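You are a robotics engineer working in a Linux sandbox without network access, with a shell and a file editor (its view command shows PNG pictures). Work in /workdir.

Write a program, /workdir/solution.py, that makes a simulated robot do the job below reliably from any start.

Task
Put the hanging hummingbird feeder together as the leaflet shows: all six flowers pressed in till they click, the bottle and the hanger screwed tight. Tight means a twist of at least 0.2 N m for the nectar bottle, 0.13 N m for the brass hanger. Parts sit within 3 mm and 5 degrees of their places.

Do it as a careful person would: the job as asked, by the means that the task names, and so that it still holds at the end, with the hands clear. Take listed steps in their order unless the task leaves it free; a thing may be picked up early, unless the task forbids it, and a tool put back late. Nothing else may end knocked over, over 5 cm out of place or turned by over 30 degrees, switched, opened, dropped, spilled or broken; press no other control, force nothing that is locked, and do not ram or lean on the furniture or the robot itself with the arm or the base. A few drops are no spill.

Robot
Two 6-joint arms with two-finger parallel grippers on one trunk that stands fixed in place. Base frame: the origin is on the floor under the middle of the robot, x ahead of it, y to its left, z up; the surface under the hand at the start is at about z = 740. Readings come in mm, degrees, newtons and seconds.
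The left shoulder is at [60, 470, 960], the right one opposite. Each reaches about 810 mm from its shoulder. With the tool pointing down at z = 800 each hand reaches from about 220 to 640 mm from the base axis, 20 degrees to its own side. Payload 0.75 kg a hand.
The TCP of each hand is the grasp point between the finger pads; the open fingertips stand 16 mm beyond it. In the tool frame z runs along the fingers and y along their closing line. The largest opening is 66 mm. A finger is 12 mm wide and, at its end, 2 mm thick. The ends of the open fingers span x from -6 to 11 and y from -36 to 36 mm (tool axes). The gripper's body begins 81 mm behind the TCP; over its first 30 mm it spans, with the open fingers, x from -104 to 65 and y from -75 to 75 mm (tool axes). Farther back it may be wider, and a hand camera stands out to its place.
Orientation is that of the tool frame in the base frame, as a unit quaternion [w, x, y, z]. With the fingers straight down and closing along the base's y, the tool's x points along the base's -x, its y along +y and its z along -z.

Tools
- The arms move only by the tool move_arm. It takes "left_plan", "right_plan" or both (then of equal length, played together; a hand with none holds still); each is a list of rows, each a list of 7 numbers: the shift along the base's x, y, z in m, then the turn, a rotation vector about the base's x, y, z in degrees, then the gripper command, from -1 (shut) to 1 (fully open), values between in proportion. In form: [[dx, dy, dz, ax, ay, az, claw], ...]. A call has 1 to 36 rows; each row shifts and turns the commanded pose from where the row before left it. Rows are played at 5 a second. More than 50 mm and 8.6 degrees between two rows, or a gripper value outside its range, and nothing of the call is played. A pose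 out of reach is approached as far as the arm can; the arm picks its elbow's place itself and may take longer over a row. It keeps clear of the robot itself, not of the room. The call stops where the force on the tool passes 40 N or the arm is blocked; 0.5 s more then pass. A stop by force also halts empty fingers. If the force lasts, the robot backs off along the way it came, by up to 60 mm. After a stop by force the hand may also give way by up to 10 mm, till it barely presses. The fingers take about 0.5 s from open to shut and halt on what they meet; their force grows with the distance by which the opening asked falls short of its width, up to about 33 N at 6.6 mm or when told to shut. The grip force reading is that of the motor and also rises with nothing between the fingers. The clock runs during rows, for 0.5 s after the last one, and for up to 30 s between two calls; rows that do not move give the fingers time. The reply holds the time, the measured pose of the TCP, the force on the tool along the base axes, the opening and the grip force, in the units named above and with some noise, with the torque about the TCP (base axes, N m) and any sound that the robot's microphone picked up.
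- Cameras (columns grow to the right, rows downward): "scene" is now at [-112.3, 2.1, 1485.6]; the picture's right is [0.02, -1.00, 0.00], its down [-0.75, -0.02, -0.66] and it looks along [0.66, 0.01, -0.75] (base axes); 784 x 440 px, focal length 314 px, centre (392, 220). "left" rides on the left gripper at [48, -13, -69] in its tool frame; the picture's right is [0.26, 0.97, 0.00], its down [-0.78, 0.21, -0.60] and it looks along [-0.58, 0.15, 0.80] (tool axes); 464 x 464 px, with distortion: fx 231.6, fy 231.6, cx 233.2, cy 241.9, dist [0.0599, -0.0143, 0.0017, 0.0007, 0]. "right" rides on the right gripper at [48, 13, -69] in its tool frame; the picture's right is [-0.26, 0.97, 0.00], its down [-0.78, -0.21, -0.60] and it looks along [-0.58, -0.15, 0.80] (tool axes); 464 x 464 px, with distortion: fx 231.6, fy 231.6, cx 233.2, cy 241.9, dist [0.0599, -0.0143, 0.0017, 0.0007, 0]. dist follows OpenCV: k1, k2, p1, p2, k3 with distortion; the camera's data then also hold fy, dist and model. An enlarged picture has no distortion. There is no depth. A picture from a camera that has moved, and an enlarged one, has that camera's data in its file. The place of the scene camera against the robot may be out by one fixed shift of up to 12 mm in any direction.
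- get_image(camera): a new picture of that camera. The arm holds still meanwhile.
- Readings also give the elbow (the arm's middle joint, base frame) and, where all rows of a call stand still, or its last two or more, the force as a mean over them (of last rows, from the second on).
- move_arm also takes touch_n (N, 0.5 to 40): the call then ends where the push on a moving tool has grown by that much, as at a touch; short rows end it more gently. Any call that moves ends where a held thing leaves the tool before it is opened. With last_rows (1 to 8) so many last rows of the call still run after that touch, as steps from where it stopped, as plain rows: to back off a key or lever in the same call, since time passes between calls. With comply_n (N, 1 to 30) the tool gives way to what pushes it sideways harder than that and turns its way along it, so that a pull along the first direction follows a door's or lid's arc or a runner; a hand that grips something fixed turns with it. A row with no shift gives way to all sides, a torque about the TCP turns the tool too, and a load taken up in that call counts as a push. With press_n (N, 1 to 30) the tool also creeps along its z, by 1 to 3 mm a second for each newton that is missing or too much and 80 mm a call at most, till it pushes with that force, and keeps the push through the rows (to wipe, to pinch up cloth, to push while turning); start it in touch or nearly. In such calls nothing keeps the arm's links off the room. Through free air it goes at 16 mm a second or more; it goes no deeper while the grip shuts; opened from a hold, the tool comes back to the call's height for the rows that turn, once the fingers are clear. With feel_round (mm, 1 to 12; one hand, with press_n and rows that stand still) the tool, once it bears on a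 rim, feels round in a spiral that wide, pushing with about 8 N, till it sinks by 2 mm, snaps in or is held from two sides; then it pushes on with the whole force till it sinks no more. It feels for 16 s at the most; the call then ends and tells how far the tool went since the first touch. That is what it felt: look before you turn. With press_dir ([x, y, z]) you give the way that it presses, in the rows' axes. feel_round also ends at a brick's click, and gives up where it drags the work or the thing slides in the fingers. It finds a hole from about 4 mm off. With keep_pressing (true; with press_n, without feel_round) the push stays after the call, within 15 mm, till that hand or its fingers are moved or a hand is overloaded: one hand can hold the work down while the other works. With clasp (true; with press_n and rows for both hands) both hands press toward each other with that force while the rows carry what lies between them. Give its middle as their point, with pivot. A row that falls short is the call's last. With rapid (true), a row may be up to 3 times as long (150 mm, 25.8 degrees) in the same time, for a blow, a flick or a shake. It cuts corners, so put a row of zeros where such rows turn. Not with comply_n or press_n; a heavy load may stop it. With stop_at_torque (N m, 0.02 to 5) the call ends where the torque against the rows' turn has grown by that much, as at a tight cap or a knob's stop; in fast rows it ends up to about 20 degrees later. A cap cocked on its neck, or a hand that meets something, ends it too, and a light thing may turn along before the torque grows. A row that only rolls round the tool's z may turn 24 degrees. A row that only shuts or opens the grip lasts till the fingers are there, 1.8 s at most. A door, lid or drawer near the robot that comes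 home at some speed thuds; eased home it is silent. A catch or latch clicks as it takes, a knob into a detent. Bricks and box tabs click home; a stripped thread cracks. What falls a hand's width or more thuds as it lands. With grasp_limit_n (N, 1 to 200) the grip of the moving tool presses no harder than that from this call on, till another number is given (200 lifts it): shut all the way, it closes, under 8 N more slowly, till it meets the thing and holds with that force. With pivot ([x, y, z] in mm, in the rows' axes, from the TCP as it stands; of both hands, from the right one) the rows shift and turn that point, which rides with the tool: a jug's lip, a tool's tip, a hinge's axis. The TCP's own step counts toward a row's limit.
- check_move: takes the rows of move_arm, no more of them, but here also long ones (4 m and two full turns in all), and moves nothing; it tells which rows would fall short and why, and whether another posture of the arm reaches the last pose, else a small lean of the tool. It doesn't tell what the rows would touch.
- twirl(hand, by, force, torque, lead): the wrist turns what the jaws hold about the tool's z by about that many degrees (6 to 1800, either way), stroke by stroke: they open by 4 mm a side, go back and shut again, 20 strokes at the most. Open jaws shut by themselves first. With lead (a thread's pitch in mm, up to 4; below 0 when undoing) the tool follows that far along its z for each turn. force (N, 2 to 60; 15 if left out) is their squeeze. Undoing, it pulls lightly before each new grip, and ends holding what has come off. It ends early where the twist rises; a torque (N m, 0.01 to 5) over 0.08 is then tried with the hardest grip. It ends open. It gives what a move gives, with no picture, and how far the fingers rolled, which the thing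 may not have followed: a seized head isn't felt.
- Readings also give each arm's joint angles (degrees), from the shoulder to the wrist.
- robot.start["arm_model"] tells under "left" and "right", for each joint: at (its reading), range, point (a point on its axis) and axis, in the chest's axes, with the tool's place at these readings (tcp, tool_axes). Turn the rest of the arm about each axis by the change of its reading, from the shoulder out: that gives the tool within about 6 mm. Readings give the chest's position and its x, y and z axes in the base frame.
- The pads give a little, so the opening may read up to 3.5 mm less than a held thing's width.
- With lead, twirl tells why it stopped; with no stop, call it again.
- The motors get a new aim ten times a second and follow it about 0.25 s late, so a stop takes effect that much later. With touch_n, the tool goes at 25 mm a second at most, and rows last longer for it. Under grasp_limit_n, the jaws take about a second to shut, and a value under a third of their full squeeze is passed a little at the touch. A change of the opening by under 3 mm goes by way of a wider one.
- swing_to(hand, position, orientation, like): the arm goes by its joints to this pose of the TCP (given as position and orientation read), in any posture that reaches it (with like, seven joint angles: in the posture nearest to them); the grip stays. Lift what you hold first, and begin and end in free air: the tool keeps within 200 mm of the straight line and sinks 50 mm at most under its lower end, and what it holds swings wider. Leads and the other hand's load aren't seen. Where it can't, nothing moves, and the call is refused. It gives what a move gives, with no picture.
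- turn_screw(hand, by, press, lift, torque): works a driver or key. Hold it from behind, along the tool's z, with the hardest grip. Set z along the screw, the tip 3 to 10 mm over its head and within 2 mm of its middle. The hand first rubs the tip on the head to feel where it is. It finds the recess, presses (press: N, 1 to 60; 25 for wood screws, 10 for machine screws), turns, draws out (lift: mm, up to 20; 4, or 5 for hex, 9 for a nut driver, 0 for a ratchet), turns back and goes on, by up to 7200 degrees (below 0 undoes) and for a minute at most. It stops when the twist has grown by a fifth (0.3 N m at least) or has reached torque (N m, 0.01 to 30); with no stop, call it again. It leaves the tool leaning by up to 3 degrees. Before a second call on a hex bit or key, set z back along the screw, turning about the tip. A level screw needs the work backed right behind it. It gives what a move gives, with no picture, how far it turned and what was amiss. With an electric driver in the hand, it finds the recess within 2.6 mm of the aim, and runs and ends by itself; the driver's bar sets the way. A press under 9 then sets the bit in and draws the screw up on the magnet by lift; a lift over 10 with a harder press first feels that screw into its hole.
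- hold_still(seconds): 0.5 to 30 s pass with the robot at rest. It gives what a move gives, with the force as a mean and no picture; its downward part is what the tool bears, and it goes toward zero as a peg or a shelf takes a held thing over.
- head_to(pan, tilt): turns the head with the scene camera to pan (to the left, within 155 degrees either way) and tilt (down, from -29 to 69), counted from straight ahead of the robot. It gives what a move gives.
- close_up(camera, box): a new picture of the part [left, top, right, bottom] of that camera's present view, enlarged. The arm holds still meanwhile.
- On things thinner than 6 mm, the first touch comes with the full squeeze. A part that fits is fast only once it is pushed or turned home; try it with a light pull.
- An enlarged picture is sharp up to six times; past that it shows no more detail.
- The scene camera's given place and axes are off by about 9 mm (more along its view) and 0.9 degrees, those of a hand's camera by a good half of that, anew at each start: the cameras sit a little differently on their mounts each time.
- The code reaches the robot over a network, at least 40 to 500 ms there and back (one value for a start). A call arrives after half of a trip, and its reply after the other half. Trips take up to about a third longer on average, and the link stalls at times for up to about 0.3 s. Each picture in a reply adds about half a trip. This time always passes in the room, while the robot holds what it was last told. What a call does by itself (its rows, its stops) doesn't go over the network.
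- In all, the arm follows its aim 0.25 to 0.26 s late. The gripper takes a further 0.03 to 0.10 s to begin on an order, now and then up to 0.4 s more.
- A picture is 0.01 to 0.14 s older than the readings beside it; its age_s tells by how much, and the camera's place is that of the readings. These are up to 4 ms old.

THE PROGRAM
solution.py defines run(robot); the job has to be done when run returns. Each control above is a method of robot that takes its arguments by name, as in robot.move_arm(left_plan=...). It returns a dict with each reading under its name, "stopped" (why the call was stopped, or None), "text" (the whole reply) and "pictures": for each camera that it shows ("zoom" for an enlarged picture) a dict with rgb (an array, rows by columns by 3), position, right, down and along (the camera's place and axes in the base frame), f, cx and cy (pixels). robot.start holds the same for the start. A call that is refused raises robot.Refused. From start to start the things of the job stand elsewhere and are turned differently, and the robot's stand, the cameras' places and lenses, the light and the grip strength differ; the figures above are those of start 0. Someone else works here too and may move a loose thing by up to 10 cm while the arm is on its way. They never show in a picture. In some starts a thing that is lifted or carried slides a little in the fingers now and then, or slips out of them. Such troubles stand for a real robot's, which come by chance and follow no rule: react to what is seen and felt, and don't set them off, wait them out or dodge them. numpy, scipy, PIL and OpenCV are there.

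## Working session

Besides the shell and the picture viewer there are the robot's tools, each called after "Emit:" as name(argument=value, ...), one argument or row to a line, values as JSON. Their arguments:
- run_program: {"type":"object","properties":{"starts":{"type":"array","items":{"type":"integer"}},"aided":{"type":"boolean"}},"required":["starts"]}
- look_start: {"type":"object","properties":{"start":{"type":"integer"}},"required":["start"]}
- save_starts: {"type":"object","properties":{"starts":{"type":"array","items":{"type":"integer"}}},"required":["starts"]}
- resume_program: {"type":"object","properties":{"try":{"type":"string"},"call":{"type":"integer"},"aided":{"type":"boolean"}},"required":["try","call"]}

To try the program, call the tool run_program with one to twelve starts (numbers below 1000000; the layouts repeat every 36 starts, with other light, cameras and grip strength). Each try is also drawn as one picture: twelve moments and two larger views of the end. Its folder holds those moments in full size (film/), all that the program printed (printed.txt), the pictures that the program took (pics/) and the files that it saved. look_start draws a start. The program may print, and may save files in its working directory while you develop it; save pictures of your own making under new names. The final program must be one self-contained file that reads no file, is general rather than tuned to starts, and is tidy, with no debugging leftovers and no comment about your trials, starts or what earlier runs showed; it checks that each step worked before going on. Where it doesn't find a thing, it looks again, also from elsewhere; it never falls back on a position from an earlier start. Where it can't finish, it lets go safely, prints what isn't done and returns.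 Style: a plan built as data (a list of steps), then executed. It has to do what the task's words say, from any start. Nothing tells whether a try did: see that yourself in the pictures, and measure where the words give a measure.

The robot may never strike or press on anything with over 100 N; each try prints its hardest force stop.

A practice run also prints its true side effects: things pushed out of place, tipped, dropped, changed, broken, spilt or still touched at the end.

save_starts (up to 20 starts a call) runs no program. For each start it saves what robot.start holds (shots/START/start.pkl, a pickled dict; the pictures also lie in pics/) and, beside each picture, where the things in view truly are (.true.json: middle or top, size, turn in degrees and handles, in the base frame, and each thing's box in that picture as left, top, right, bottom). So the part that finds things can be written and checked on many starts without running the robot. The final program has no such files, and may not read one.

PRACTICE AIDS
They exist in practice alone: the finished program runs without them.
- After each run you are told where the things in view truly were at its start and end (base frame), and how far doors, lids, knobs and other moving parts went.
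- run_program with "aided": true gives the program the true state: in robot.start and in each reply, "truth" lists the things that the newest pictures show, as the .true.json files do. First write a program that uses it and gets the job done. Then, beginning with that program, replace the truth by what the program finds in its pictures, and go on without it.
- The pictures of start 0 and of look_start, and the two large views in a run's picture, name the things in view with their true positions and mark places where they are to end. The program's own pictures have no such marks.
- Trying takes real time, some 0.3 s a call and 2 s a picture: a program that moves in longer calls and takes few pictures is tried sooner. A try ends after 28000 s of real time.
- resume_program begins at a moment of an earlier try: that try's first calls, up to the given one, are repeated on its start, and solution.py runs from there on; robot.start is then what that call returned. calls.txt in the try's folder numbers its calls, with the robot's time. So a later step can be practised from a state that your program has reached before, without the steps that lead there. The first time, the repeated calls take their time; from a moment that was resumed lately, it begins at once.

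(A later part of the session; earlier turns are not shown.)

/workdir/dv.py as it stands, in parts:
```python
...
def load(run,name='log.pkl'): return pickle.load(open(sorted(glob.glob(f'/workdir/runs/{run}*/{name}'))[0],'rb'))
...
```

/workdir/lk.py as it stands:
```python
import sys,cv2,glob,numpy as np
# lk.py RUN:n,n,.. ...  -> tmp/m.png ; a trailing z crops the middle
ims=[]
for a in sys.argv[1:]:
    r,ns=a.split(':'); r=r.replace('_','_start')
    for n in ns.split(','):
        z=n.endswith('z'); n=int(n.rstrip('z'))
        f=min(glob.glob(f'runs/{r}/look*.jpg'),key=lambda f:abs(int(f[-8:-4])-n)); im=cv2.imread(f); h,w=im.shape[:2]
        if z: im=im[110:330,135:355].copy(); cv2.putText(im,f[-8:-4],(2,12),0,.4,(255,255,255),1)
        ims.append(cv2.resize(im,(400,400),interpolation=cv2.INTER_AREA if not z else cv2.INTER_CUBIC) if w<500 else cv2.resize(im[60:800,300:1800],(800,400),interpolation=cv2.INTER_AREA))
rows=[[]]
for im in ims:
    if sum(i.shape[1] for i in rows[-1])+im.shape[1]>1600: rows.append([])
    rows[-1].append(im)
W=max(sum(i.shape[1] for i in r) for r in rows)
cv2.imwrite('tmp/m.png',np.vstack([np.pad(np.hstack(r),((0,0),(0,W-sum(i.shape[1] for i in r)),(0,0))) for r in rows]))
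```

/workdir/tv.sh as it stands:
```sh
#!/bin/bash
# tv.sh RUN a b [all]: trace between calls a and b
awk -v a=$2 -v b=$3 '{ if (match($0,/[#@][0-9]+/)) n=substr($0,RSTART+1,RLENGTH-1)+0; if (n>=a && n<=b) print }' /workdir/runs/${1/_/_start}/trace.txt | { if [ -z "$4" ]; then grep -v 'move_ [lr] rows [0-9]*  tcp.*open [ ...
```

Emit:
run_program(
  starts=[20,21,22,23,24,25,26,27,28,29,30,31],
  aided=false,
)

```text
start 20: the program ran to its end; ended at 1456 s after 665 calls; force stops 0; side effects: none; picture: runs/042_start20/film.png
truly, at the start (base frame, mm): feeder basin middle [421.0, 351.0, 764.0], turned -166.0 degrees; perch ring middle [464.0, 577.0, 763.0], turned -92.0 degrees; feeder cover middle [354.0, 95.0, 758.0], turned -90.0 degrees; ant moat middle [482.0, -2.0, 762.0], turned -32.0 degrees; feeder flower middle [546.0, 5.0, 749.0], turned -99.0 degrees; feeder flower middle [406.0, 186.0, 749.0], turned -68.0 degrees; feeder flower middle [270.0, 199.0, 749.0], turned -61.0 degrees; feeder flower middle [327.0, 205.0, 749.0], turned 49.0 degrees; feeder flower middle [301.0, -99.0, 749.0], turned 177.0 degrees; feeder flower middle [301.0, 252.0, 749.0], turned 78.0 degrees; nectar bottle middle [667.0, 108.0, 769.0], turned -100.0 degrees; brass hanger middle [460.0, -122.0, 751.0], turned -6.0 degrees; right feeder parts board middle [410.0, 45.0, 752.0], turned -90.0 degrees; left feeder parts board middle [464.0, 577.0, 749.0], turned -92.0 degrees; red sock middle [645.0, -153.0, 748.0], its own corners (two of the hem, then the upper outer ends) [[503.0, -121.0, 752.0], [639.0, -219.0, 748.0], [796.0, -141.0, 751.0], [768.0, -92.0, 756.0]], the middle of its top edge [616.0, -149.0, 746.0], 100% lying open; red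 sock middle [645.0, -149.0, 742.0], its own corners (two of the hem, then the upper outer ends) [[502.0, -117.0, 744.0], [639.0, -216.0, 742.0], [797.0, -138.0, 743.0], [767.0, -86.0, 745.0]], the middle of its top edge [616.0, -145.0, 741.0], 100% lying open
truly, at the end (base frame, mm): feeder basin middle [422.0, 335.0, 764.0], turned 168.0 degrees; perch ring middle [422.0, 335.0, 756.0], turned -160.0 degrees; feeder cover middle [421.0, 334.0, 781.0], turned -85.0 degrees; ant moat middle [422.0, 335.0, 913.0], turned 164.0 degrees; feeder flower middle [461.0, 315.0, 776.0], turned -70.0 degrees; feeder flower middle [385.0, 309.0, 776.0], turned 14.0 degrees; feeder flower middle [425.0, 290.0, 776.0], turned 61.0 degrees; feeder flower middle [381.0, 353.0, 776.0], turned 69.0 degrees; feeder flower middle [417.0, 378.0, 776.0], turned 45.0 degrees; nectar bottle middle [422.0, 335.0, 858.0], turned -110.0 degrees; brass hanger middle [460.0, -122.0, 751.0], turned -6.0 degrees; left feeder parts board middle [464.0, 577.0, 749.0], turned -92.0 degrees
hanger onto bottle: the hanger is not where it was
hanger onto bottle: the hanger is not where it was
hanger onto bottle: the hanger is not where it was
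hanger onto bottle: the hanger is not where it was
hanger onto bottle: the hanger is out of reach
hanger onto bottle: the hanger is out of reach
hanger onto bottle: the hanger is not where it was
hanger onto bottle: the hanger is not where it was

start 21: the program ran to its end; ended at 1465 s after 645 calls; force stops 0; side effects: none; picture: runs/042_start21/film.png
truly, at the start (base frame, mm): feeder basin middle [457.0, 252.0, 764.0], turned -150.0 degrees; perch ring middle [412.0, 541.0, 763.0], turned -89.0 degrees; feeder cover middle [354.0, -6.0, 758.0], turned -90.0 degrees; ant moat middle [488.0, -113.0, 762.0], turned -86.0 degrees; feeder flower middle [312.0, -232.0, 749.0], turned 95.0 degrees; feeder flower middle [247.0, -195.0, 749.0], turned 126.0 degrees; feeder flower middle [476.0, 105.0, 749.0], turned 123.0 degrees; feeder flower middle [548.0, 14.0, 749.0], turned 159.0 degrees; feeder flower middle [270.0, 102.0, 749.0], turned -103.0 degrees; feeder flower middle [316.0, 120.0, 749.0], turned -67.0 degrees; nectar bottle middle [447.0, -211.0, 821.0], turned -108.0 degrees; brass hanger middle [253.0, -66.0, 761.0], turned -9.0 degrees; right feeder parts board middle [410.0, -56.0, 752.0], turned -90.0 degrees; left feeder parts board middle [412.0, 541.0, 749.0], turned -89.0 degrees
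truly, at the end (base frame, mm): feeder basin middle [455.0, 229.0, 764.0], turned 142.0 degrees; perch ring middle [454.0, 228.0, 756.0], turned 173.0 degrees; feeder cover middle [455.0, 229.0, 781.0], turned -143.0 degrees; ant moat middle [454.0, 229.0, 913.0], turned -42.0 degrees; feeder flower middle [495.0, 211.0, 776.0], turned -32.0 degrees; feeder flower middle [460.0, 185.0, 776.0], turned -142.0 degrees; feeder flower middle [490.0, 255.0, 776.0], turned 29.0 degrees; feeder flower middle [419.0, 202.0, 776.0], turned 35.0 degrees; feeder flower middle [414.0, 246.0, 776.0], turned -86.0 degrees; feeder flower middle [449.0, 272.0, 776.0], turned -102.0 degrees; nectar bottle middle [455.0, 229.0, 858.0], turned 35.0 degrees; brass hanger middle [455.0, 229.0, 947.0], turned -93.0 degrees; left feeder parts board middle [412.0, 541.0, 749.0], turned -89.0 degrees

start 22: the program ran to its end; ended at 1510 s after 730 calls; force stops 0; side effects: none; picture: runs/042_start22/film.png
truly, at the start (base frame, mm): feeder basin middle [552.0, 177.0, 764.0], turned 100.0 degrees; perch ring middle [372.0, 451.0, 763.0], turned -91.0 degrees; feeder cover middle [389.0, -42.0, 758.0], turned -82.0 degrees; ant moat middle [298.0, 77.0, 753.0], turned -93.0 degrees; feeder flower middle [338.0, 138.0, 749.0], turned 96.0 degrees; feeder flower middle [388.0, 55.0, 749.0], turned -102.0 degrees; feeder flower middle [274.0, -150.0, 749.0], turned -98.0 degrees; feeder flower middle [261.0, -88.0, 749.0], turned 24.0 degrees; feeder flower middle [578.0, -119.0, 749.0], turned 147.0 degrees; feeder flower middle [282.0, -292.0, 749.0], turned -16.0 degrees; nectar bottle middle [562.0, -35.0, 821.0], turned 23.0 degrees; brass hanger middle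 [453.0, -183.0, 770.0], turned -123.0 degrees; right feeder parts board middle [410.0, -105.0, 752.0], turned -90.0 degrees
truly, at the end (base frame, mm): feeder basin middle [452.0, 172.0, 764.0], turned 99.0 degrees; perch ring middle [452.0, 172.0, 756.0], turned -132.0 degrees; feeder cover middle [452.0, 171.0, 781.0], turned 92.0 degrees; ant moat middle [452.0, 172.0, 913.0], turned -78.0 degrees; feeder flower middle [491.0, 151.0, 776.0], turned 82.0 degrees; feeder flower middle [453.0, 127.0, 776.0], turned 39.0 degrees; feeder flower middle [413.0, 192.0, 776.0], turned -166.0 degrees; feeder flower middle [450.0, 215.0, 776.0], turned 145.0 degrees; feeder flower middle [489.0, 195.0, 776.0], turned 80.0 degrees; feeder flower middle [414.0, 148.0, 776.0], turned 87.0 degrees; nectar bottle middle [452.0, 172.0, 858.0], turned 92.0 degrees; brass hanger middle [452.0, 172.0, 947.0], turned 77.0 degrees; left feeder parts board middle [372.0, 451.0, 749.0], turned -91.0 degrees
basin onto table: the basin is not where it was
flower onto cover: the flower has shifted in the fingers

start 23: the program ran to its end; ended at 1509 s after 729 calls; force stops 0; side effects: none; picture: runs/042_start23/film.png
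truly, at the start (base frame, mm): feeder basin middle [560.0, 243.0, 764.0], turned 42.0 degrees; perch ring middle [387.0, 540.0, 763.0], turned -85.0 degrees; feeder cover middle [354.0, -5.0, 758.0], turned -90.0 degrees; ant moat middle [351.0, -273.0, 753.0], turned 29.0 degrees; feeder flower middle [380.0, -201.0, 749.0], turned 60.0 degrees; feeder flower middle [444.0, -235.0, 749.0], turned 65.0 degrees; feeder flower middle [398.0, 132.0, 749.0], turned 64.0 degrees; feeder flower middle [292.0, 117.0, 749.0], turned 24.0 degrees; feeder flower middle [305.0, 171.0, 749.0], turned -170.0 degrees; feeder flower middle [261.0, -76.0, 749.0], turned 91.0 degrees; nectar bottle middle [495.0, -89.0, 830.0], turned -165.0 degrees; brass hanger middle [610.0, -161.0, 761.0], turned -19.0 degrees; right feeder parts board middle [410.0, -55.0, 752.0], turned -90.0 degrees; left feeder parts board middle [387.0, 540.0, 749.0], turned -85.0 degrees; red sock middle [645.0, -253.0, 748.0], its own corners (two of the hem, then the upper outer ends) [[503.0, -221.0, 752.0], [639.0, -319.0, 748.0], [796.0, -241.0, 751.0], [768.0, -193.0, 756.0]], the middle of its top edge [616.0, -249.0, 746.0], 100% lying open; red sock middle [644.0, -249.0, 742.0], its own corners (two of the hem, then the upper outer ends) [[502.0, -217.0, 744.0], [639.0, -316.0, 742.0], [797.0, -238.0, 743.0], [767.0, -186.0, 745.0]], the middle of its top edge [616.0, -245.0, 741.0], 100% lying open
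truly, at the end (base frame, mm): feeder basin middle [499.0, 255.0, 764.0], turned -33.0 degrees; perch ring middle [500.0, 255.0, 756.0], turned -170.0 degrees; feeder cover middle [499.0, 255.0, 781.0], turned -112.0 degrees; ant moat middle [499.0, 255.0, 913.0], turned 57.0 degrees; feeder flower middle [526.0, 221.0, 776.0], turned -108.0 degrees; feeder flower middle [542.0, 261.0, 776.0], turned -4.0 degrees; feeder flower middle [516.0, 296.0, 776.0], turned -1.0 degrees; feeder flower middle [455.0, 250.0, 776.0], turned 77.0 degrees; feeder flower middle [472.0, 290.0, 776.0], turned -174.0 degrees; feeder flower middle [482.0, 215.0, 776.0], turned -32.0 degrees; nectar bottle middle [499.0, 255.0, 858.0], turned -27.0 degrees; brass hanger middle [499.0, 255.0, 947.0], turned 38.0 degrees; left feeder parts board middle [387.0, 540.0, 749.0], turned -85.0 degrees
flower onto cover: the left arm was stopped: stopped in row 9 (left hand): the held thing left the tool; the commanded pose is now the measured one
hanger onto bottle: the hanger has slipped out of the fingers

start 24: the program ran to its end; ended at 1449 s after 657 calls; force stops 0; side effects: none; picture: runs/042_start24/film.png
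truly, at the start (base frame, mm): feeder basin middle [614.0, 243.0, 764.0], turned -1.0 degrees; perch ring middle [573.0, 482.0, 763.0], turned -97.0 degrees; feeder cover middle [454.0, -5.0, 758.0], turned -90.0 degrees; ant moat middle [383.0, 185.0, 753.0], turned 72.0 degrees; feeder flower middle [530.0, -235.0, 749.0], turned -153.0 degrees; feeder flower middle [609.0, -151.0, 758.0], turned -163.0 degrees; feeder flower middle [536.0, -180.0, 749.0], turned -101.0 degrees; feeder flower middle [363.0, -61.0, 749.0], turned -38.0 degrees; feeder flower middle [454.0, -107.0, 760.0], turned 149.0 degrees; feeder flower middle [479.0, -219.0, 749.0], turned -134.0 degrees; nectar bottle middle [724.0, 136.0, 769.0], turned -15.0 degrees; brass hanger middle [464.0, 107.0, 761.0], turned 125.0 degrees; right feeder parts board middle [510.0, -55.0, 752.0], turned -90.0 degrees
truly, at the end (base frame, mm): feeder basin middle [496.0, 240.0, 764.0], turned -45.0 degrees; perch ring middle [497.0, 240.0, 756.0], turned -121.0 degrees; feeder cover middle [497.0, 241.0, 781.0], turned -69.0 degrees; ant moat middle [383.0, 185.0, 753.0], turned 72.0 degrees; feeder flower middle [524.0, 275.0, 776.0], turned 173.0 degrees; feeder flower middle [469.0, 206.0, 776.0], turned -39.0 degrees; feeder flower middle [513.0, 200.0, 776.0], turned 29.0 degrees; feeder flower middle [480.0, 282.0, 776.0], turned -149.0 degrees; feeder flower middle [453.0, 247.0, 776.0], turned -118.0 degrees; feeder flower middle [540.0, 234.0, 776.0], turned 141.0 degrees; nectar bottle middle [724.0, 136.0, 769.0], turned -15.0 degrees; brass hanger middle [464.0, 107.0, 761.0], turned 125.0 degrees
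flower onto cover: the flower does not go into its port
bottle onto basin: the bottle is out of reach
bottle onto basin: the bottle is out of reach
bottle onto basin: the bottle is out of reach
bottle onto basin: the bottle is out of reach
bottle onto basin: no loose bottle is to be seen
bottle onto basin: the bottle is out of reach
bottle onto basin: the bottle is out of reach
bottle onto basin: the bottle is out of reach

start 25: the program ran to its end; ended at 1647 s after 804 calls; force stops 0; side effects: none; picture: runs/042_start25/film.png
truly, at the start (base frame, mm): feeder basin middle [549.0, 221.0, 764.0], turned 169.0 degrees; perch ring middle [385.0, 470.0, 763.0], turned -93.0 degrees; feeder cover middle [379.0, 2.0, 758.0], turned 88.0 degrees; ant moat middle [583.0, -28.0, 753.0], turned 78.0 degrees; feeder flower middle [312.0, 171.0, 749.0], turned 16.0 degrees; feeder flower middle [245.0, 6.0, 749.0], turned -66.0 degrees; feeder flower middle [481.0, -246.0, 749.0], turned 90.0 degrees; feeder flower middle [442.0, -114.0, 758.0], turned -84.0 degrees; feeder flower middle [351.0, -293.0, 749.0], turned 135.0 degrees; feeder flower middle [261.0, -215.0, 749.0], turned -107.0 degrees; nectar bottle middle [579.0, 52.0, 821.0], turned -161.0 degrees; brass hanger middle [607.0, -103.0, 761.0], turned 136.0 degrees; right feeder parts board middle [410.0, -105.0, 752.0], turned -90.0 degrees; red sock middle [645.0, -303.0, 748.0], its own corners (two of the hem, then the upper outer ends) [[503.0, -271.0, 752.0], [639.0, -369.0, 748.0], [796.0, -291.0, 751.0], [768.0, -243.0, 756.0]], the middle of its top edge [616.0, -299.0, 746.0], 100% lying open; red sock middle [644.0, -299.0, 742.0], its own corners (two of the hem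, then the upper outer ends) [[502.0, -267.0, 744.0], [639.0, -366.0, 742.0], [797.0, -288.0, 743.0], [767.0, -236.0, 745.0]], the middle of its top edge [616.0, -295.0, 741.0], 100% lying open
truly, at the end (base frame, mm): feeder basin middle [476.0, 222.0, 764.0], turned 110.0 degrees; perch ring middle [477.0, 223.0, 756.0], turned -164.0 degrees; feeder cover middle [477.0, 222.0, 781.0], turned 66.0 degrees; ant moat middle [477.0, 222.0, 913.0], turned 117.0 degrees; feeder flower middle [495.0, 262.0, 776.0], turned -45.0 degrees; feeder flower middle [451.0, 257.0, 776.0], turned 47.0 degrees; feeder flower middle [459.0, 182.0, 776.0], turned -154.0 degrees; feeder flower middle [433.0, 217.0, 776.0], turned -12.0 degrees; feeder flower middle [521.0, 227.0, 776.0], turned 72.0 degrees; feeder flower middle [503.0, 187.0, 776.0], turned 2.0 degrees; nectar bottle middle [476.0, 222.0, 858.0], turned -87.0 degrees; brass hanger middle [476.0, 222.0, 947.0], turned 131.0 degrees; left feeder parts board middle [385.0, 470.0, 749.0], turned -93.0 degrees
hanger onto bottle: the hanger is not where it was

start 26: the program ran to its end; ended at 1494 s after 683 calls; force stops 0; side effects: none; picture: runs/042_start26/film.png
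truly, at the start (base frame, mm): feeder basin middle [464.0, 108.0, 764.0], turned -102.0 degrees; perch ring middle [494.0, 371.0, 763.0], turned -95.0 degrees; feeder cover middle [412.0, -71.0, 758.0], turned 93.0 degrees; ant moat middle [319.0, -327.0, 753.0], turned 111.0 degrees; feeder flower middle [311.0, 6.0, 749.0], turned -54.0 degrees; feeder flower middle [393.0, -162.0, 758.0], turned 1.0 degrees; feeder flower middle [316.0, 64.0, 749.0], turned -4.0 degrees; feeder flower middle [557.0, -8.0, 749.0], turned 127.0 degrees; feeder flower middle [294.0, -86.0, 749.0], turned -32.0 degrees; feeder flower middle [626.0, -105.0, 749.0], turned -152.0 degrees; nectar bottle middle [604.0, 68.0, 821.0], turned -86.0 degrees; brass hanger middle [390.0, -338.0, 761.0], turned -173.0 degrees; right feeder parts board middle [460.0, -155.0, 752.0], turned -90.0 degrees; left feeder parts board middle [494.0, 371.0, 749.0], turned -95.0 degrees
truly, at the end (base frame, mm): feeder basin middle [392.0, 125.0, 764.0], turned 166.0 degrees; perch ring middle [393.0, 125.0, 756.0], turned 176.0 degrees; feeder cover middle [392.0, 125.0, 781.0], turned -41.0 degrees; ant moat middle [392.0, 126.0, 913.0], turned 79.0 degrees; feeder flower middle [434.0, 140.0, 776.0], turned -134.0 degrees; feeder flower middle [351.0, 111.0, 776.0], turned -73.0 degrees; feeder flower middle [426.0, 97.0, 776.0], turned -166.0 degrees; feeder flower middle [401.0, 169.0, 776.0], turned 142.0 degrees; feeder flower middle [359.0, 154.0, 776.0], turned -16.0 degrees; feeder flower middle [384.0, 82.0, 776.0], turned 34.0 degrees; nectar bottle middle [392.0, 125.0, 858.0], turned 47.0 degrees; brass hanger middle [392.0, 125.0, 947.0], turned 29.0 degrees
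basin onto table: the basin is not where it was

start 27: the program ran to its end; ended at 1284 s after 610 calls; force stops 0; side effects: none; picture: runs/042_start27/film.png
truly, at the start (base frame, mm): feeder basin middle [516.0, 299.0, 764.0], turned -166.0 degrees; perch ring middle [459.0, 609.0, 763.0], turned -93.0 degrees; feeder cover middle [312.0, 112.0, 758.0], turned 29.0 degrees; ant moat middle [466.0, -198.0, 753.0], turned 54.0 degrees; feeder flower middle [288.0, -129.0, 749.0], turned -95.0 degrees; feeder flower middle [308.0, 272.0, 749.0], turned -149.0 degrees; feeder flower middle [243.0, -92.0, 749.0], turned -28.0 degrees; feeder flower middle [551.0, 14.0, 749.0], turned -23.0 degrees; feeder flower middle [478.0, -29.0, 758.0], turned -27.0 degrees; feeder flower middle [551.0, 91.0, 749.0], turned -128.0 degrees; nectar bottle middle [329.0, 381.0, 821.0], turned -91.0 degrees; brass hanger middle [456.0, -117.0, 750.0], turned -14.0 degrees; right feeder parts board middle [410.0, 45.0, 752.0], turned -90.0 degrees
truly, at the end (base frame, mm): feeder basin middle [492.0, 301.0, 764.0], turned -62.0 degrees; perch ring middle [493.0, 301.0, 756.0], turned -158.0 degrees; feeder cover middle [493.0, 302.0, 781.0], turned 41.0 degrees; ant moat middle [493.0, 302.0, 913.0], turned 119.0 degrees; feeder flower middle [526.0, 331.0, 776.0], turned 51.0 degrees; feeder flower middle [485.0, 345.0, 776.0], turned -154.0 degrees; feeder flower middle [535.0, 288.0, 776.0], turned -25.0 degrees; feeder flower middle [460.0, 272.0, 776.0], turned -136.0 degrees; feeder flower middle [502.0, 258.0, 776.0], turned -55.0 degrees; feeder flower middle [452.0, 316.0, 776.0], turned 40.0 degrees; nectar bottle middle [492.0,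 301.0, 858.0], turned 38.0 degrees; brass hanger middle [492.0, 301.0, 947.0], turned -27.0 degrees; left feeder parts board middle [459.0, 609.0, 749.0], turned -93.0 degrees

start 28: the program ran to its end; ended at 1354 s after 672 calls; force stops 0; side effects: none; picture: runs/042_start28/film.png
truly, at the start (base frame, mm): feeder basin middle [451.0, 257.0, 764.0], turned -150.0 degrees; perch ring middle [422.0, 518.0, 763.0], turned -89.0 degrees; feeder cover middle [336.0, 32.0, 758.0], turned -101.0 degrees; ant moat middle [561.0, 35.0, 753.0], turned 176.0 degrees; feeder flower middle [456.0, -88.0, 758.0], turned 9.0 degrees; feeder flower middle [256.0, -229.0, 749.0], turned 60.0 degrees; feeder flower middle [318.0, 209.0, 749.0], turned 6.0 degrees; feeder flower middle [451.0, -216.0, 749.0], turned -99.0 degrees; feeder flower middle [302.0, -69.0, 758.0], turned -119.0 degrees; feeder flower middle [391.0, -222.0, 749.0], turned 139.0 degrees; nectar bottle middle [585.0, -112.0, 821.0], turned -171.0 degrees; brass hanger middle [281.0, -190.0, 764.0], turned 102.0 degrees; left feeder parts board middle [422.0, 518.0, 749.0], turned -89.0 degrees; right feeder parts board middle [399.0, -51.0, 752.0], turned -89.0 degrees; feeder leaflet middle [809.0, 114.0, 873.0], turned -71.0 degrees
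truly, at the end (base frame, mm): feeder basin middle [446.0, 239.0, 764.0], turned -178.0 degrees; perch ring middle [447.0, 239.0, 756.0], turned -148.0 degrees; feeder cover middle [447.0, 239.0, 781.0], turned -110.0 degrees; ant moat middle [447.0, 239.0, 913.0], turned -69.0 degrees; feeder flower middle [404.0, 232.0, 776.0], turned 78.0 degrees; feeder flower middle [491.0, 247.0, 776.0], turned -134.0 degrees; feeder flower middle [463.0, 281.0, 776.0], turned -56.0 degrees; feeder flower middle [432.0, 198.0, 776.0], turned 65.0 degrees; feeder flower middle [419.0, 273.0, 776.0], turned 98.0 degrees; feeder flower middle [475.0, 205.0, 776.0], turned 17.0 degrees; nectar bottle middle [446.0, 238.0, 858.0], turned -21.0 degrees; brass hanger middle [446.0, 238.0, 947.0], turned -95.0 degrees; left feeder parts board middle [422.0, 518.0, 749.0], turned -89.0 degrees
hanger onto bottle: the hanger is not where it was

start 29: the program ran to its end; ended at 1657 s after 821 calls; force stops 0; side effects: none; picture: runs/042_start29/film.png
truly, at the start (base frame, mm): feeder basin middle [524.0, 60.0, 764.0], turned 111.0 degrees; perch ring middle [457.0, 391.0, 763.0], turned -92.0 degrees; feeder cover middle [409.0, -143.0, 758.0], turned -88.0 degrees; ant moat middle [619.0, -217.0, 758.0], turned 115.0 degrees; feeder flower middle [554.0, -80.0, 758.0], turned 180.0 degrees; feeder flower middle [322.0, -355.0, 749.0], turned 137.0 degrees; feeder flower middle [299.0, -276.0, 749.0], turned -70.0 degrees; feeder flower middle [501.0, -86.0, 758.0], turned -62.0 degrees; feeder flower middle [515.0, -291.0, 758.0], turned -174.0 degrees; feeder flower middle [298.0, -160.0, 749.0], turned -76.0 degrees; nectar bottle middle [395.0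, -386.0, 821.0], turned -132.0 degrees; brass hanger middle [382.0, 31.0, 761.0], turned -73.0 degrees; right feeder parts board middle [466.0, -191.0, 752.0], turned -88.0 degrees
truly, at the end (base frame, mm): feeder basin middle [417.0, 137.0, 764.0], turned 69.0 degrees; perch ring middle [416.0, 138.0, 756.0], turned -179.0 degrees; feeder cover middle [417.0, 137.0, 781.0], turned -176.0 degrees; ant moat middle [416.0, 137.0, 913.0], turned -136.0 degrees; feeder flower middle [436.0, 176.0, 776.0], turned 101.0 degrees; feeder flower middle [441.0, 100.0, 776.0], turned 92.0 degrees; feeder flower middle [373.0, 134.0, 776.0], turned -167.0 degrees; feeder flower middle [461.0, 140.0, 776.0], turned -90.0 degrees; feeder flower middle [398.0, 97.0, 776.0], turned -131.0 degrees; feeder flower middle [392.0, 173.0, 776.0], turned -79.0 degrees; nectar bottle middle [417.0, 137.0, 858.0], turned 2.0 degrees; brass hanger middle [417.0, 137.0, 947.0], turned 101.0 degrees; left feeder parts board middle [457.0, 391.0, 749.0], turned -92.0 degrees
flower onto cover: the flower is not where it was
moat onto bottle: the moat cannot be brought to its place as it is held

start 30: the program ran to its end; ended at 1382 s after 650 calls; force stops 0; side effects: none; picture: runs/042_start30/film.png
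truly, at the start (base frame, mm): feeder basin middle [356.0, 125.0, 764.0], turned 34.0 degrees; perch ring middle [432.0, 381.0, 763.0], turned -90.0 degrees; feeder cover middle [364.0, -123.0, 758.0], turned 76.0 degrees; ant moat middle [590.0, -114.0, 753.0], turned 125.0 degrees; feeder flower middle [527.0, 46.0, 749.0], turned -38.0 degrees; feeder flower middle [491.0, -3.0, 749.0], turned 162.0 degrees; feeder flower middle [261.0, -251.0, 749.0], turned 30.0 degrees; feeder flower middle [455.0, -236.0, 758.0], turned -92.0 degrees; feeder flower middle [433.0, -348.0, 749.0], turned -32.0 degrees; feeder flower middle [507.0, -216.0, 758.0], turned 151.0 degrees; nectar bottle middle [558.0, -28.0, 821.0], turned -82.0 degrees; brass hanger middle [364.0, -378.0, 761.0], turned -8.0 degrees; right feeder parts board middle [410.0, -155.0, 752.0], turned -90.0 degrees; left feeder parts board middle [432.0, 381.0, 749.0], turned -90.0 degrees
truly, at the end (base frame, mm): feeder basin middle [353.0, 119.0, 764.0], turned 7.0 degrees; perch ring middle [352.0, 119.0, 756.0], turned -162.0 degrees; feeder cover middle [354.0, 119.0, 781.0], turned 108.0 degrees; ant moat middle [354.0, 119.0, 913.0], turned 130.0 degrees; feeder flower middle [311.0, 128.0, 776.0], turned 140.0 degrees; feeder flower middle [340.0, 161.0, 776.0], turned -59.0 degrees; feeder flower middle [397.0, 109.0, 776.0], turned 159.0 degrees; feeder flower middle [324.0, 86.0, 776.0], turned -76.0 degrees; feeder flower middle [383.0, 151.0, 776.0], turned -46.0 degrees; feeder flower middle [367.0, 77.0, 776.0], turned 131.0 degrees; nectar bottle middle [353.0, 119.0, 858.0], turned 77.0 degrees; brass hanger middle [353.0, 119.0, 947.0], turned 78.0 degrees; left feeder parts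 board middle [432.0, 381.0, 749.0], turned -90.0 degrees

start 31: the program ran to its end; ended at 1580 s after 730 calls; force stops 0; side effects: none; picture: runs/042_start31/film.png
truly, at the start (base frame, mm): feeder basin middle [558.0, 131.0, 764.0], turned -18.0 degrees; perch ring middle [436.0, 423.0, 763.0], turned -88.0 degrees; feeder cover middle [404.0, -105.0, 758.0], turned -90.0 degrees; ant moat middle [603.0, -238.0, 759.0], turned -128.0 degrees; feeder flower middle [328.0, -2.0, 749.0], turned 174.0 degrees; feeder flower middle [523.0, -23.0, 749.0], turned -26.0 degrees; feeder flower middle [301.0, -171.0, 749.0], turned -135.0 degrees; feeder flower middle [639.0, -136.0, 749.0], turned 78.0 degrees; feeder flower middle [529.0, -193.0, 758.0], turned 57.0 degrees; nectar bottle middle [338.0, 67.0, 821.0], turned 75.0 degrees; brass hanger middle [294.0, -252.0, 761.0], turned -146.0 degrees; right feeder parts board middle [460.0, -155.0, 752.0], turned -90.0 degrees
truly, at the end (base frame, mm): feeder basin middle [450.0, 179.0, 764.0], turned -104.0 degrees; perch ring middle [451.0, 178.0, 756.0], turned -155.0 degrees; feeder cover middle [451.0, 179.0, 781.0], turned -75.0 degrees; ant moat middle [451.0, 179.0, 913.0], turned -59.0 degrees; feeder flower middle [439.0, 222.0, 776.0], turned -120.0 degrees; feeder flower middle [408.0, 190.0, 776.0], turned -157.0 degrees; feeder flower middle [482.0, 211.0, 776.0], turned -26.0 degrees; feeder flower middle [420.0, 148.0, 776.0], turned 2.0 degrees; feeder flower middle [462.0, 137.0, 776.0], turned -12.0 degrees; feeder flower middle [493.0, 168.0, 776.0], turned -25.0 degrees; nectar bottle middle [450.0, 179.0, 858.0], turned -171.0 degrees; brass hanger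 middle [450.0, 179.0, 947.0], turned -3.0 degrees; left feeder parts board middle [436.0, 423.0, 749.0], turned -88.0 degrees
```

```bash
cd /workdir; n=$(grep 'CHECKPOINT.*hanger' runs/042_start20/trace.txt | head -1 | cut -d' ' -f2); W=150 ./tv.sh 042_20 $n 700 | grep -v 'recover\|let_go\|allow\|survey\|screw_on\|examine' | head -50; grep -c . runs/042_start24/trace.txt; grep 'CHECKPOINT\|TROUBLE' runs/042_start24/trace.txt | tail -12; python3 lk.py 042_20:10 042_24:10
```

```text
look#431 l RIN BOT COV MOA
height -1.2 entry 38.5 true ?
= moat ok 405-431 ?
CHECKPOINT 431 hanger
pick hanger right spin 137 slant -52 cost 26 @431
look#434 r HAN
look#436 r bot han
= TROUBLE @436 in pick: the hanger is not where it was
look#449 s RIN BOT COV MOA han FLO FLO FLO FLO FLO
look#457 s RIN BOT COV MOA FLO FLO FLO FLO FLO
look#459 l RIN FLO
pick hanger right spin 47 slant -105 cost 9 @459
look#462 r RIN BOT MOA han
= TROUBLE @462 in pick: the hanger is not where it was
look#475 s RIN BOT COV MOA han FLO FLO FLO FLO FLO
look#483 s RIN BOT COV MOA FLO FLO FLO FLO FLO
look#485 l RIN FLO
look#487 l 
look#489 l RIN FLO FLO
look#491 l RIN bot COV MOA FLO FLO FLO FLO
pick hanger right spin 312 slant 0 cost 7 @491
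look#494 r han
= TROUBLE @494 in pick: the hanger is not where it was
look#507 s RIN BOT COV MOA han FLO FLO FLO FLO FLO
look#515 s RIN BOT COV MOA FLO FLO FLO FLO FLO
look#517 l RIN
look#519 l 
look#521 l RIN FLO FLO
look#523 l RIN bot COV MOA FLO FLO FLO FLO
pick hanger right spin -135 slant 73 cost 15 @523
look#526 r han
= TROUBLE @526 in pick: the hanger is not where it was
look#539 s RIN BOT COV MOA han FLO FLO FLO FLO FLO
look#547 s RIN BOT COV MOA FLO FLO FLO FLO FLO
look#549 l RIN
look#551 l 
look#553 l RIN FLO FLO
look#555 l RIN bot COV MOA FLO FLO FLO FLO
look#557 l 
look#559 l RIN
look#570 s RIN BOT COV MOA han FLO FLO FLO FLO FLO
look#578 s RIN BOT COV MOA FLO FLO FLO FLO FLO
look#580 l RIN FLO
look#582 l 
look#584 l RIN FLO FLO
look#586 l RIN bot COV FLO FLO FLO FLO
look#588 l 
look#590 l RIN
look#601 s RIN BOT COV MOA han FLO FLO FLO FLO FLO
look#609 s RIN BOT COV MOA FLO FLO FLO FLO FLO
773
CHECKPOINT 350 flower
CHECKPOINT 399 flower
CHECKPOINT 447 flower
CHECKPOINT 447 bottle
= TROUBLE @447 in screw_on: the bottle is out of reach
= TROUBLE @474 in screw_on: the bottle is out of reach
= TROUBLE @499 in screw_on: the bottle is out of reach
= TROUBLE @533 in screw_on: the bottle is out of reach
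= TROUBLE @579 in screw_on: no loose bottle is to be seen
= TROUBLE @604 in screw_on: the bottle is out of reach
= TROUBLE @629 in screw_on: the bottle is out of reach
= TROUBLE @654 in screw_on: the bottle is out of reach
```

View /workdir/tmp/m.png

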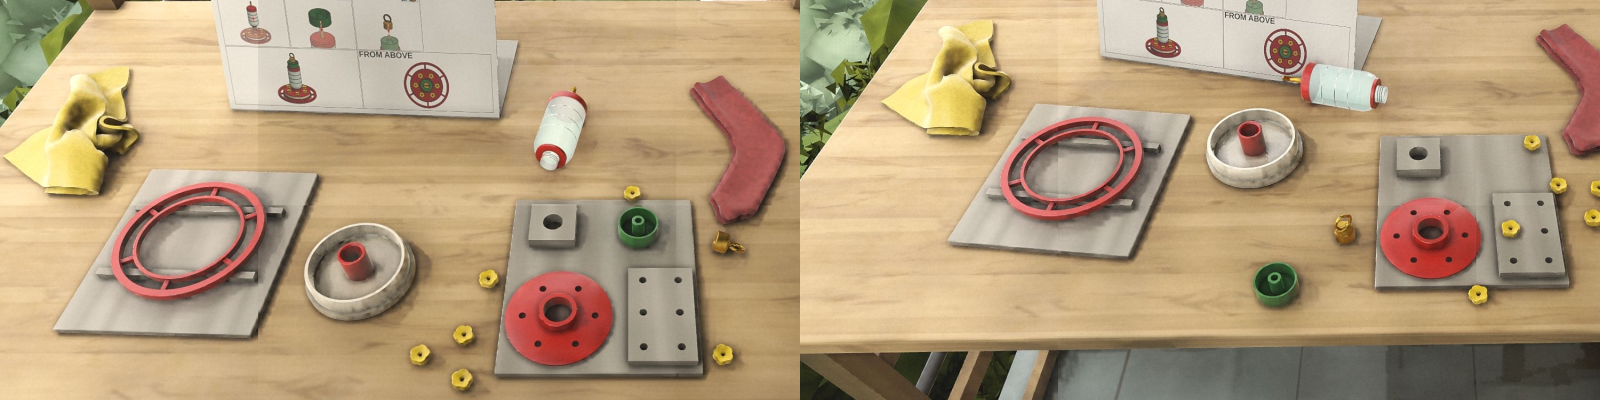

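Emit:
save_starts(
  starts=[20,24,27],
)

```text
shots/20: start.pkl, pics/000_scene.true.json, pics/000_right.true.json, pics/000_left.true.json
shots/24: start.pkl, pics/000_scene.true.json, pics/000_right.true.json, pics/000_left.true.json
shots/27: start.pkl, pics/000_scene.true.json, pics/000_right.true.json, pics/000_left.true.json
```

```bash
cd /workdir && python3 - <<'EOF'
import json,glob
for s in (20,24,27):
    seen=set()
    for f in glob.glob(f'shots/{s}/pics/*.true.json'):
        d=json.load(open(f)); T=d['things'] if isinstance(d,dict) else d
        for t in T:
            if ('hanger' in t['name'] or 'bottle' in t['name'] or 'leaflet' in t['name']) and t['name'] not in seen: seen.add(t['name']); print(s,{k:v for k,v in t.items() if k!='box'})
EOF
python3 lk.py 042_20:434z,436z,462z,494z,526z,491,434,436; grep -A3 'pick hanger' runs/042_start2{7,8,2,5}/trace.txt | grep 'pick\|look' | cut -c10-120 | head -30
```

```text
20 {'name': 'nectar bottle', 'centre': [667.0, 108.0, 769.0], 'size': [58.0, 58.0, 162.0], 'yaw': -100.0, 'tilt': 90, 'foot_top_z': [735.0, 802.0]}
20 {'name': 'brass hanger', 'centre': [460.0, -122.0, 751.0], 'size': [26.0, 26.0, 41.0], 'yaw': -6.0, 'tilt': 103, 'foot_top_z': [729.0, 773.0]}
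24 {'name': 'nectar bottle', 'centre': [724.0, 136.0, 769.0], 'size': [58.0, 58.0, 162.0], 'yaw': -15.0, 'tilt': 90, 'foot_top_z': [733.0, 805.0]}
24 {'name': 'brass hanger', 'centre': [464.0, 107.0, 761.0], 'size': [26.0, 26.0, 41.0], 'yaw': 125.0, 'tilt': 0, 'foot_top_z': [740.0, 781.0]}
27 {'name': 'nectar bottle', 'centre': [329.0, 381.0, 821.0], 'size': [58.0, 58.0, 162.0], 'yaw': -91.0, 'tilt': 0, 'foot_top_z': [740.0, 902.0]}
27 {'name': 'brass hanger', 'centre': [456.0, -117.0, 750.0], 'size': [26.0, 26.0, 41.0], 'yaw': -14.0, 'tilt': 111, 'foot_top_z': [729.0, 771.0]}
start27/trace.txt:pick hanger right spin 100 slant -57 cost 27 @457 cpu 194
start27/trace.txt-  look#460 r bot MOA HAN
start27/trace.txt:pick hanger left spin 132 slant 0 cost 5 @476 cpu 203
start27/trace.txt-  look#479 l HAN
start27/trace.txt:pick hanger left spin 132 slant 0 cost 5 @517 cpu 214
start27/trace.txt-  look#520 l RIN BOT MOA HAN
start27/trace.txt:pick hanger left spin 132 slant 0 cost 5 @540 cpu 218
start27/trace.txt-  look#542 l RIN BOT COV MOA HAN
start27/trace.txt:pick hanger left spin 132 slant 0 cost 5 @562 cpu 221
start27/trace.txt-  look#564 l RIN BOT MOA HAN
start27/trace.txt:pick hanger left spin 132 slant 0 cost 5 @586 cpu 225
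start27/trace.txt-  look#588 l RIN BOT COV MOA HAN
start28/trace.txt:pick hanger right spin -16 slant 67 cost 63 @503 cpu 229
start28/trace.txt-  look#506 r han
start28/trace.txt:pick hanger right spin 312 slant 0 cost 5 @519 cpu 244
start28/trace.txt-  look#521 r HAN
start28/trace.txt:pick hanger left spin 192 slant 0 cost 5 @536 cpu 252
start28/trace.txt-  look#539 l HAN
start28/trace.txt:pick hanger left spin 192 slant 0 cost 5 @575 cpu 261
start28/trace.txt-  look#578 l RIN BOT COV MOA HAN
start28/trace.txt:pick hanger left spin 192 slant 0 cost 5 @600 cpu 265
start28/trace.txt-  look#602 l RIN BOT COV MOA HAN flo flo flo
start28/trace.txt:pick hanger left spin 192 slant 0 cost 5 @623 cpu 268
start28/trace.txt-  look#626 l RIN BOT COV MOA HAN
start28/trace.txt:pick hanger left spin 192 slant 0 cost 5 @646 cpu 272
start28/trace.txt-  look#649 l RIN BOT COV MOA HAN
start22/trace.txt:pick hanger right spin 336 slant 0 cost 8 @571 cpu 271
start22/trace.txt-  look#574 r HAN
start22/trace.txt:pick hanger left spin 192 slant 0 cost 9 @591 cpu 280
start22/trace.txt-  look#594 l HAN
```

View /workdir/tmp/m.png

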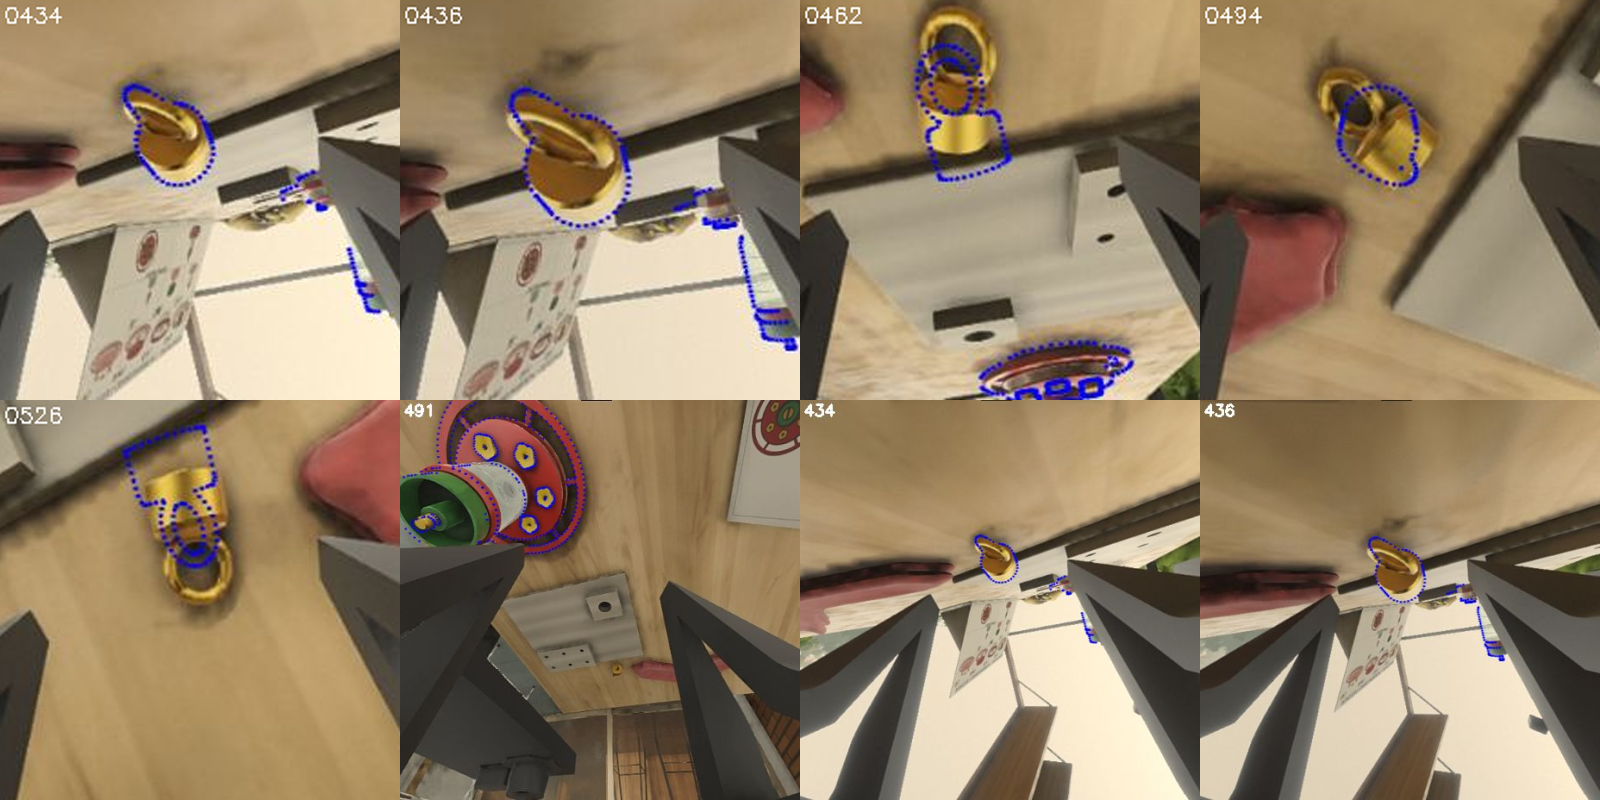

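```bash
cd /workdir && sed -n '/def match/,/def find_fingers/p' src/d_view.py; head -20 fitshape.py; ls runs/042_start2[058]/snap*; python3 sn.py 042_20:436:hanger; grep -B6 TROUBLE runs/042_start{22,23,25,26,28,29}/trace.txt | grep -v '^--' | grep -v 'rows' | cut -c15-150
```

```text
    def match(self, shape, frame, reach, others=()):
        """Slide a part's colours over the picture by up to reach (mm): the best pose and its score."""
        middle = apply(frame, shape.middle)
        corners = np.clip(self.project(apply(frame, shape.hull)), -20, self.size + 20)
        cell = max(1.0, np.ptp(corners, axis=0).max() / (40 + shape.extent / 3))
        count = np.ceil(np.ptp(corners, axis=0) / cell).astype(int) + 9
        slide = int(min(reach * self.scale(middle) / cell, 120)) + 1
        pixels = grid(*(np.arange(-slide, n + slide) - 4 for n in count)) * cell + corners.min(0)
        drawn = self.cast([(shape, frame), *others], pixels[slide:-slide, slide:-slide])
        colours, _, owners = (a.reshape(count) for a in drawn)
        rgb, shown = self.sample(pixels), self.shows(pixels, 0).astype(np.float32)
        hits, weights = np.zeros((2, 2 * slide + 1, 2 * slide + 1))
        for colour in shape.colours:
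            inside = (colours == colour) & (owners == 0)
            if inside.sum() > 3:
                band = ndimage.binary_dilation(inside, iterations=3) & (colours != colour)
                alike = 0.5 + likeness(rgb, colour)
                if colour == DARK:
                    alike = 3 - 3.5 * rgb.max(2) / (ndimage.grey_closing(rgb.max(2), size=11) + 1)
                    band[:] = False
                alike = np.clip(alike, 0, 1).astype(np.float32) * shown
                template = inside - band * (0.2 if colour == WHITE else 0.8)
                area = cv2.matchTemplate(shown, inside.astype(np.float32), cv2.TM_CCORR)
                share = cv2.matchTemplate(alike, template.astype(np.float32), cv2.TM_CCORR)
                hits += share / np.maximum(area, 0.7 * inside.sum()) * inside.sum() ** 0.25
                weights += inside.sum() ** 0.25
        scores = hits / np.maximum(weights, 1e-9)
        best = np.array(np.unravel_index(scores.argmax(), scores.shape))
        ray = self.rays(self.project(middle) + (best - slide) * cell)[0]
        return shifted(frame, ray * middle[2] / ray[2] - middle), float(scores.max())

    def quality(self, shape, fit, others):
        """How well both the edges and the colours bear a fit out, up to 1."""
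        return fit.support * self.match(shape, fit.frame, 0, others)[1] if fit.seen > 10 else 0.0

    def clutter(self, kind, frame, others):
        """The share of a small part's surroundings that has its colour and is no known part: cloth or leaves."""
        if kind.colour == RED:
            return 0.0
        middle = apply(frame, kind.shape.middle)
        circle = np.array([about_z(angle)[:2, 0] for angle in range(0, 360, 10)]) * self.scale(middle)
        pixels = np.array([self.project(middle) + circle * (kind.shape.extent + gap) for gap in (4, 9, 14, 19)])
        alike = np.maximum(*(likeness(self.sample(pixels), colour) for colour in (YELLOW, GREEN))).ravel() > -0.5
        return np.mean(alike & (self.cast(others, pixels)[2] < 0))

    def find_fingers(self, tool, opening):
from dv import *
def visible(v,sh,fr,others=()):
    eye=inv(fr)[:3,3]; sp=6/v.scale(apply(fr,sh.middle)); P,T=sh.contour(eye,sp)
    uv=v.project(apply(fr,P)); n=v.normals(fr,P,T)
    d=np.max([v.cast([(sh,fr),*others],uv+s*n)[1] for s in(-.2,.2)],axis=0)
    return sp,P,uv,n,(norm(P-eye,axis=1)<d+.7)&v.shows(uv,5)
def edges(v,uv,n,span):
    o=np.arange(-span-2,span+2.01,.25); S=v.sample(uv[:,None]+o[None,:,None]*n[:,None])
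    S=S+v.sample(uv[:,None]+o[None,:,None]*n[:,None]+1.5*(n@[[0,1],[-1,0]])[:,None])+v.sample(uv[:,None]+o[None,:,None]*n[:,None]-1.5*(n@[[0,1],[-1,0]])[:,None])
    g=norm(ndimage.gaussian_filter1d(S/3,3,axis=1,order=1),axis=2)*4
    pk=np.zeros_like(g,bool); pk[:,1:-1]=(g[:,1:-1]>=g[:,:-2])&(g[:,1:-1]>g[:,2:]); pk[:,abs(o)>span]=0
    m=pk*np.sqrt(g)*(1-.6*(o/span)**2); b=m.argmax(1); G=g[np.arange(len(b)),b]
    return o[b],np.clip((G-1.5)/6,0,1)*(m.max(1)>0)
def bundle(make,par,sd,views,spans=(8,6,4,3,2.5,2,2),psd=(2,2,2,1,1,3)):
    names=list(par); x0=np.array([par[k] for k in names],float); x=x0.copy(); sd=np.array([sd.get(k,2.) for k in names]); N=len(x); V=len(views); ch=np.zeros((V,6))
    mk_=lambda x:make(**dict(zip(names,x)))
    for span in spans:
        sh=mk_(x); shs=[mk_(x+1e-4*e) for e in np.eye(N)]; J=[];Y=[];Wt=[]
        for i,(v,f0,others) in enumerate(views):
            fr=nudged(f0,ch[i],sh.middle); sp,P,uv,n,ok=visible(v,sh,fr,others)
runs/042_start20/snap170.gz
runs/042_start20/snap207.gz
runs/042_start20/snap259.gz
runs/042_start20/snap436.gz
runs/042_start20/snap494.gz
runs/042_start20/snap624.gz
runs/042_start20/snap660.gz
runs/042_start25/snap591.gz
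runs/042_start25/snap594.gz
runs/042_start25/snap601.gz
runs/042_start25/snap659.gz
runs/042_start28/snap292.gz
runs/042_start28/snap70.gz
042_20:436:hanger sd [1.87 1.68 2.32 1.39 1.38 1.68] reach 4.0 guess [ 3.48 -1.47  1.29] fit [ 4.25 -1.96  2.99 -0.9   0.64 -0.09] sup 0.31 23
042_20:436:hanger sd [2.77 2.75 3.58 6.54 5.29 2.96] reach 4.0 guess [ 3.48 -1.47  1.29] fit [ 4.9  -1.28  2.92 -4.21  3.37 -1.79] sup 0.42 32
042_20:436:hanger sd [ 5.74  6.02  7.69 17.23 13.76  6.58] reach 4.0 guess [ 3.48 -1.47  1.29] fit [ 5.72 -0.41  2.76 -7.64  6.32 -2.99] sup 0.38 28
  -> False False
22/trace.txt-stand basin @23 cpu 30
22/trace.txt-examine basin @23 cpu 30
22/trace.txt-pick basin left spin 336 slant 24 cost 16 @23 cpu 32
22/trace.txt-  look#26 l bas
22/trace.txt:= TROUBLE @26 in pick: the basin is not where it was
22/trace.txt-  look#170 l RIN COV MOA flo*
22/trace.txt-  look#175 l RIN COV MOA flo*
22/trace.txt:= TROUBLE @175 in hover: the flower has shifted in the fingers
22/trace.txt-release flower @181 cpu 99
22/trace.txt-  look#184 l RIN BOT COV flo FLO
22/trace.txt:= TROUBLE @184 in set_down: the flower is not where it was
23/trace.txt-  look#232 l FLO* FLO
23/trace.txt-clicks @232 cpu 139
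23/trace.txt-hover flower  @232 cpu 139
23/trace.txt:= TROUBLE @233 in hover: the left arm was stopped: stopped in row 9 (left hand): the held thing left the tool; the commande
23/trace.txt-  look#566 l RIN HAN
23/trace.txt:= TROUBLE @571 in screw_on: the hanger has slipped out of the fingers
25/trace.txt-release hanger bottle @655 cpu 264
25/trace.txt-regrip hanger left @657 cpu 264
25/trace.txt-  look#659 l rin bot moa han
25/trace.txt:= TROUBLE @659 in regrip: the hanger is not where it was
26/trace.txt-stand basin @23 cpu 37
26/trace.txt-examine basin @23 cpu 37
26/trace.txt-pick basin left spin 336 slant 24 cost 8 @23 cpu 38
26/trace.txt-  look#26 l BOT bas COV FLO
26/trace.txt:= TROUBLE @26 in pick: the basin is not where it was
28/trace.txt-screw_on hanger @503 cpu 226
28/trace.txt-examine hanger @503 cpu 226
28/trace.txt-pick hanger right spin -16 slant 67 cost 63 @503 cpu 229
28/trace.txt-  look#506 r han
28/trace.txt:= TROUBLE @506 in pick: the hanger is not where it was
29/trace.txt-pick flower right spin 300 slant 0 cost 1 @295 cpu 170
29/trace.txt-  look#297 r moa FLO
29/trace.txt-  look#300 r MOA flo
29/trace.txt:= TROUBLE @300 in pick: the flower is not where it was
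29/trace.txt-  look#628 r MOA*
29/trace.txt-lower_in moat   @628 cpu 306
29/trace.txt-hover moat   @628 cpu 306
29/trace.txt:= TROUBLE @628 in hover: the moat cannot be brought to its place as it is held
```

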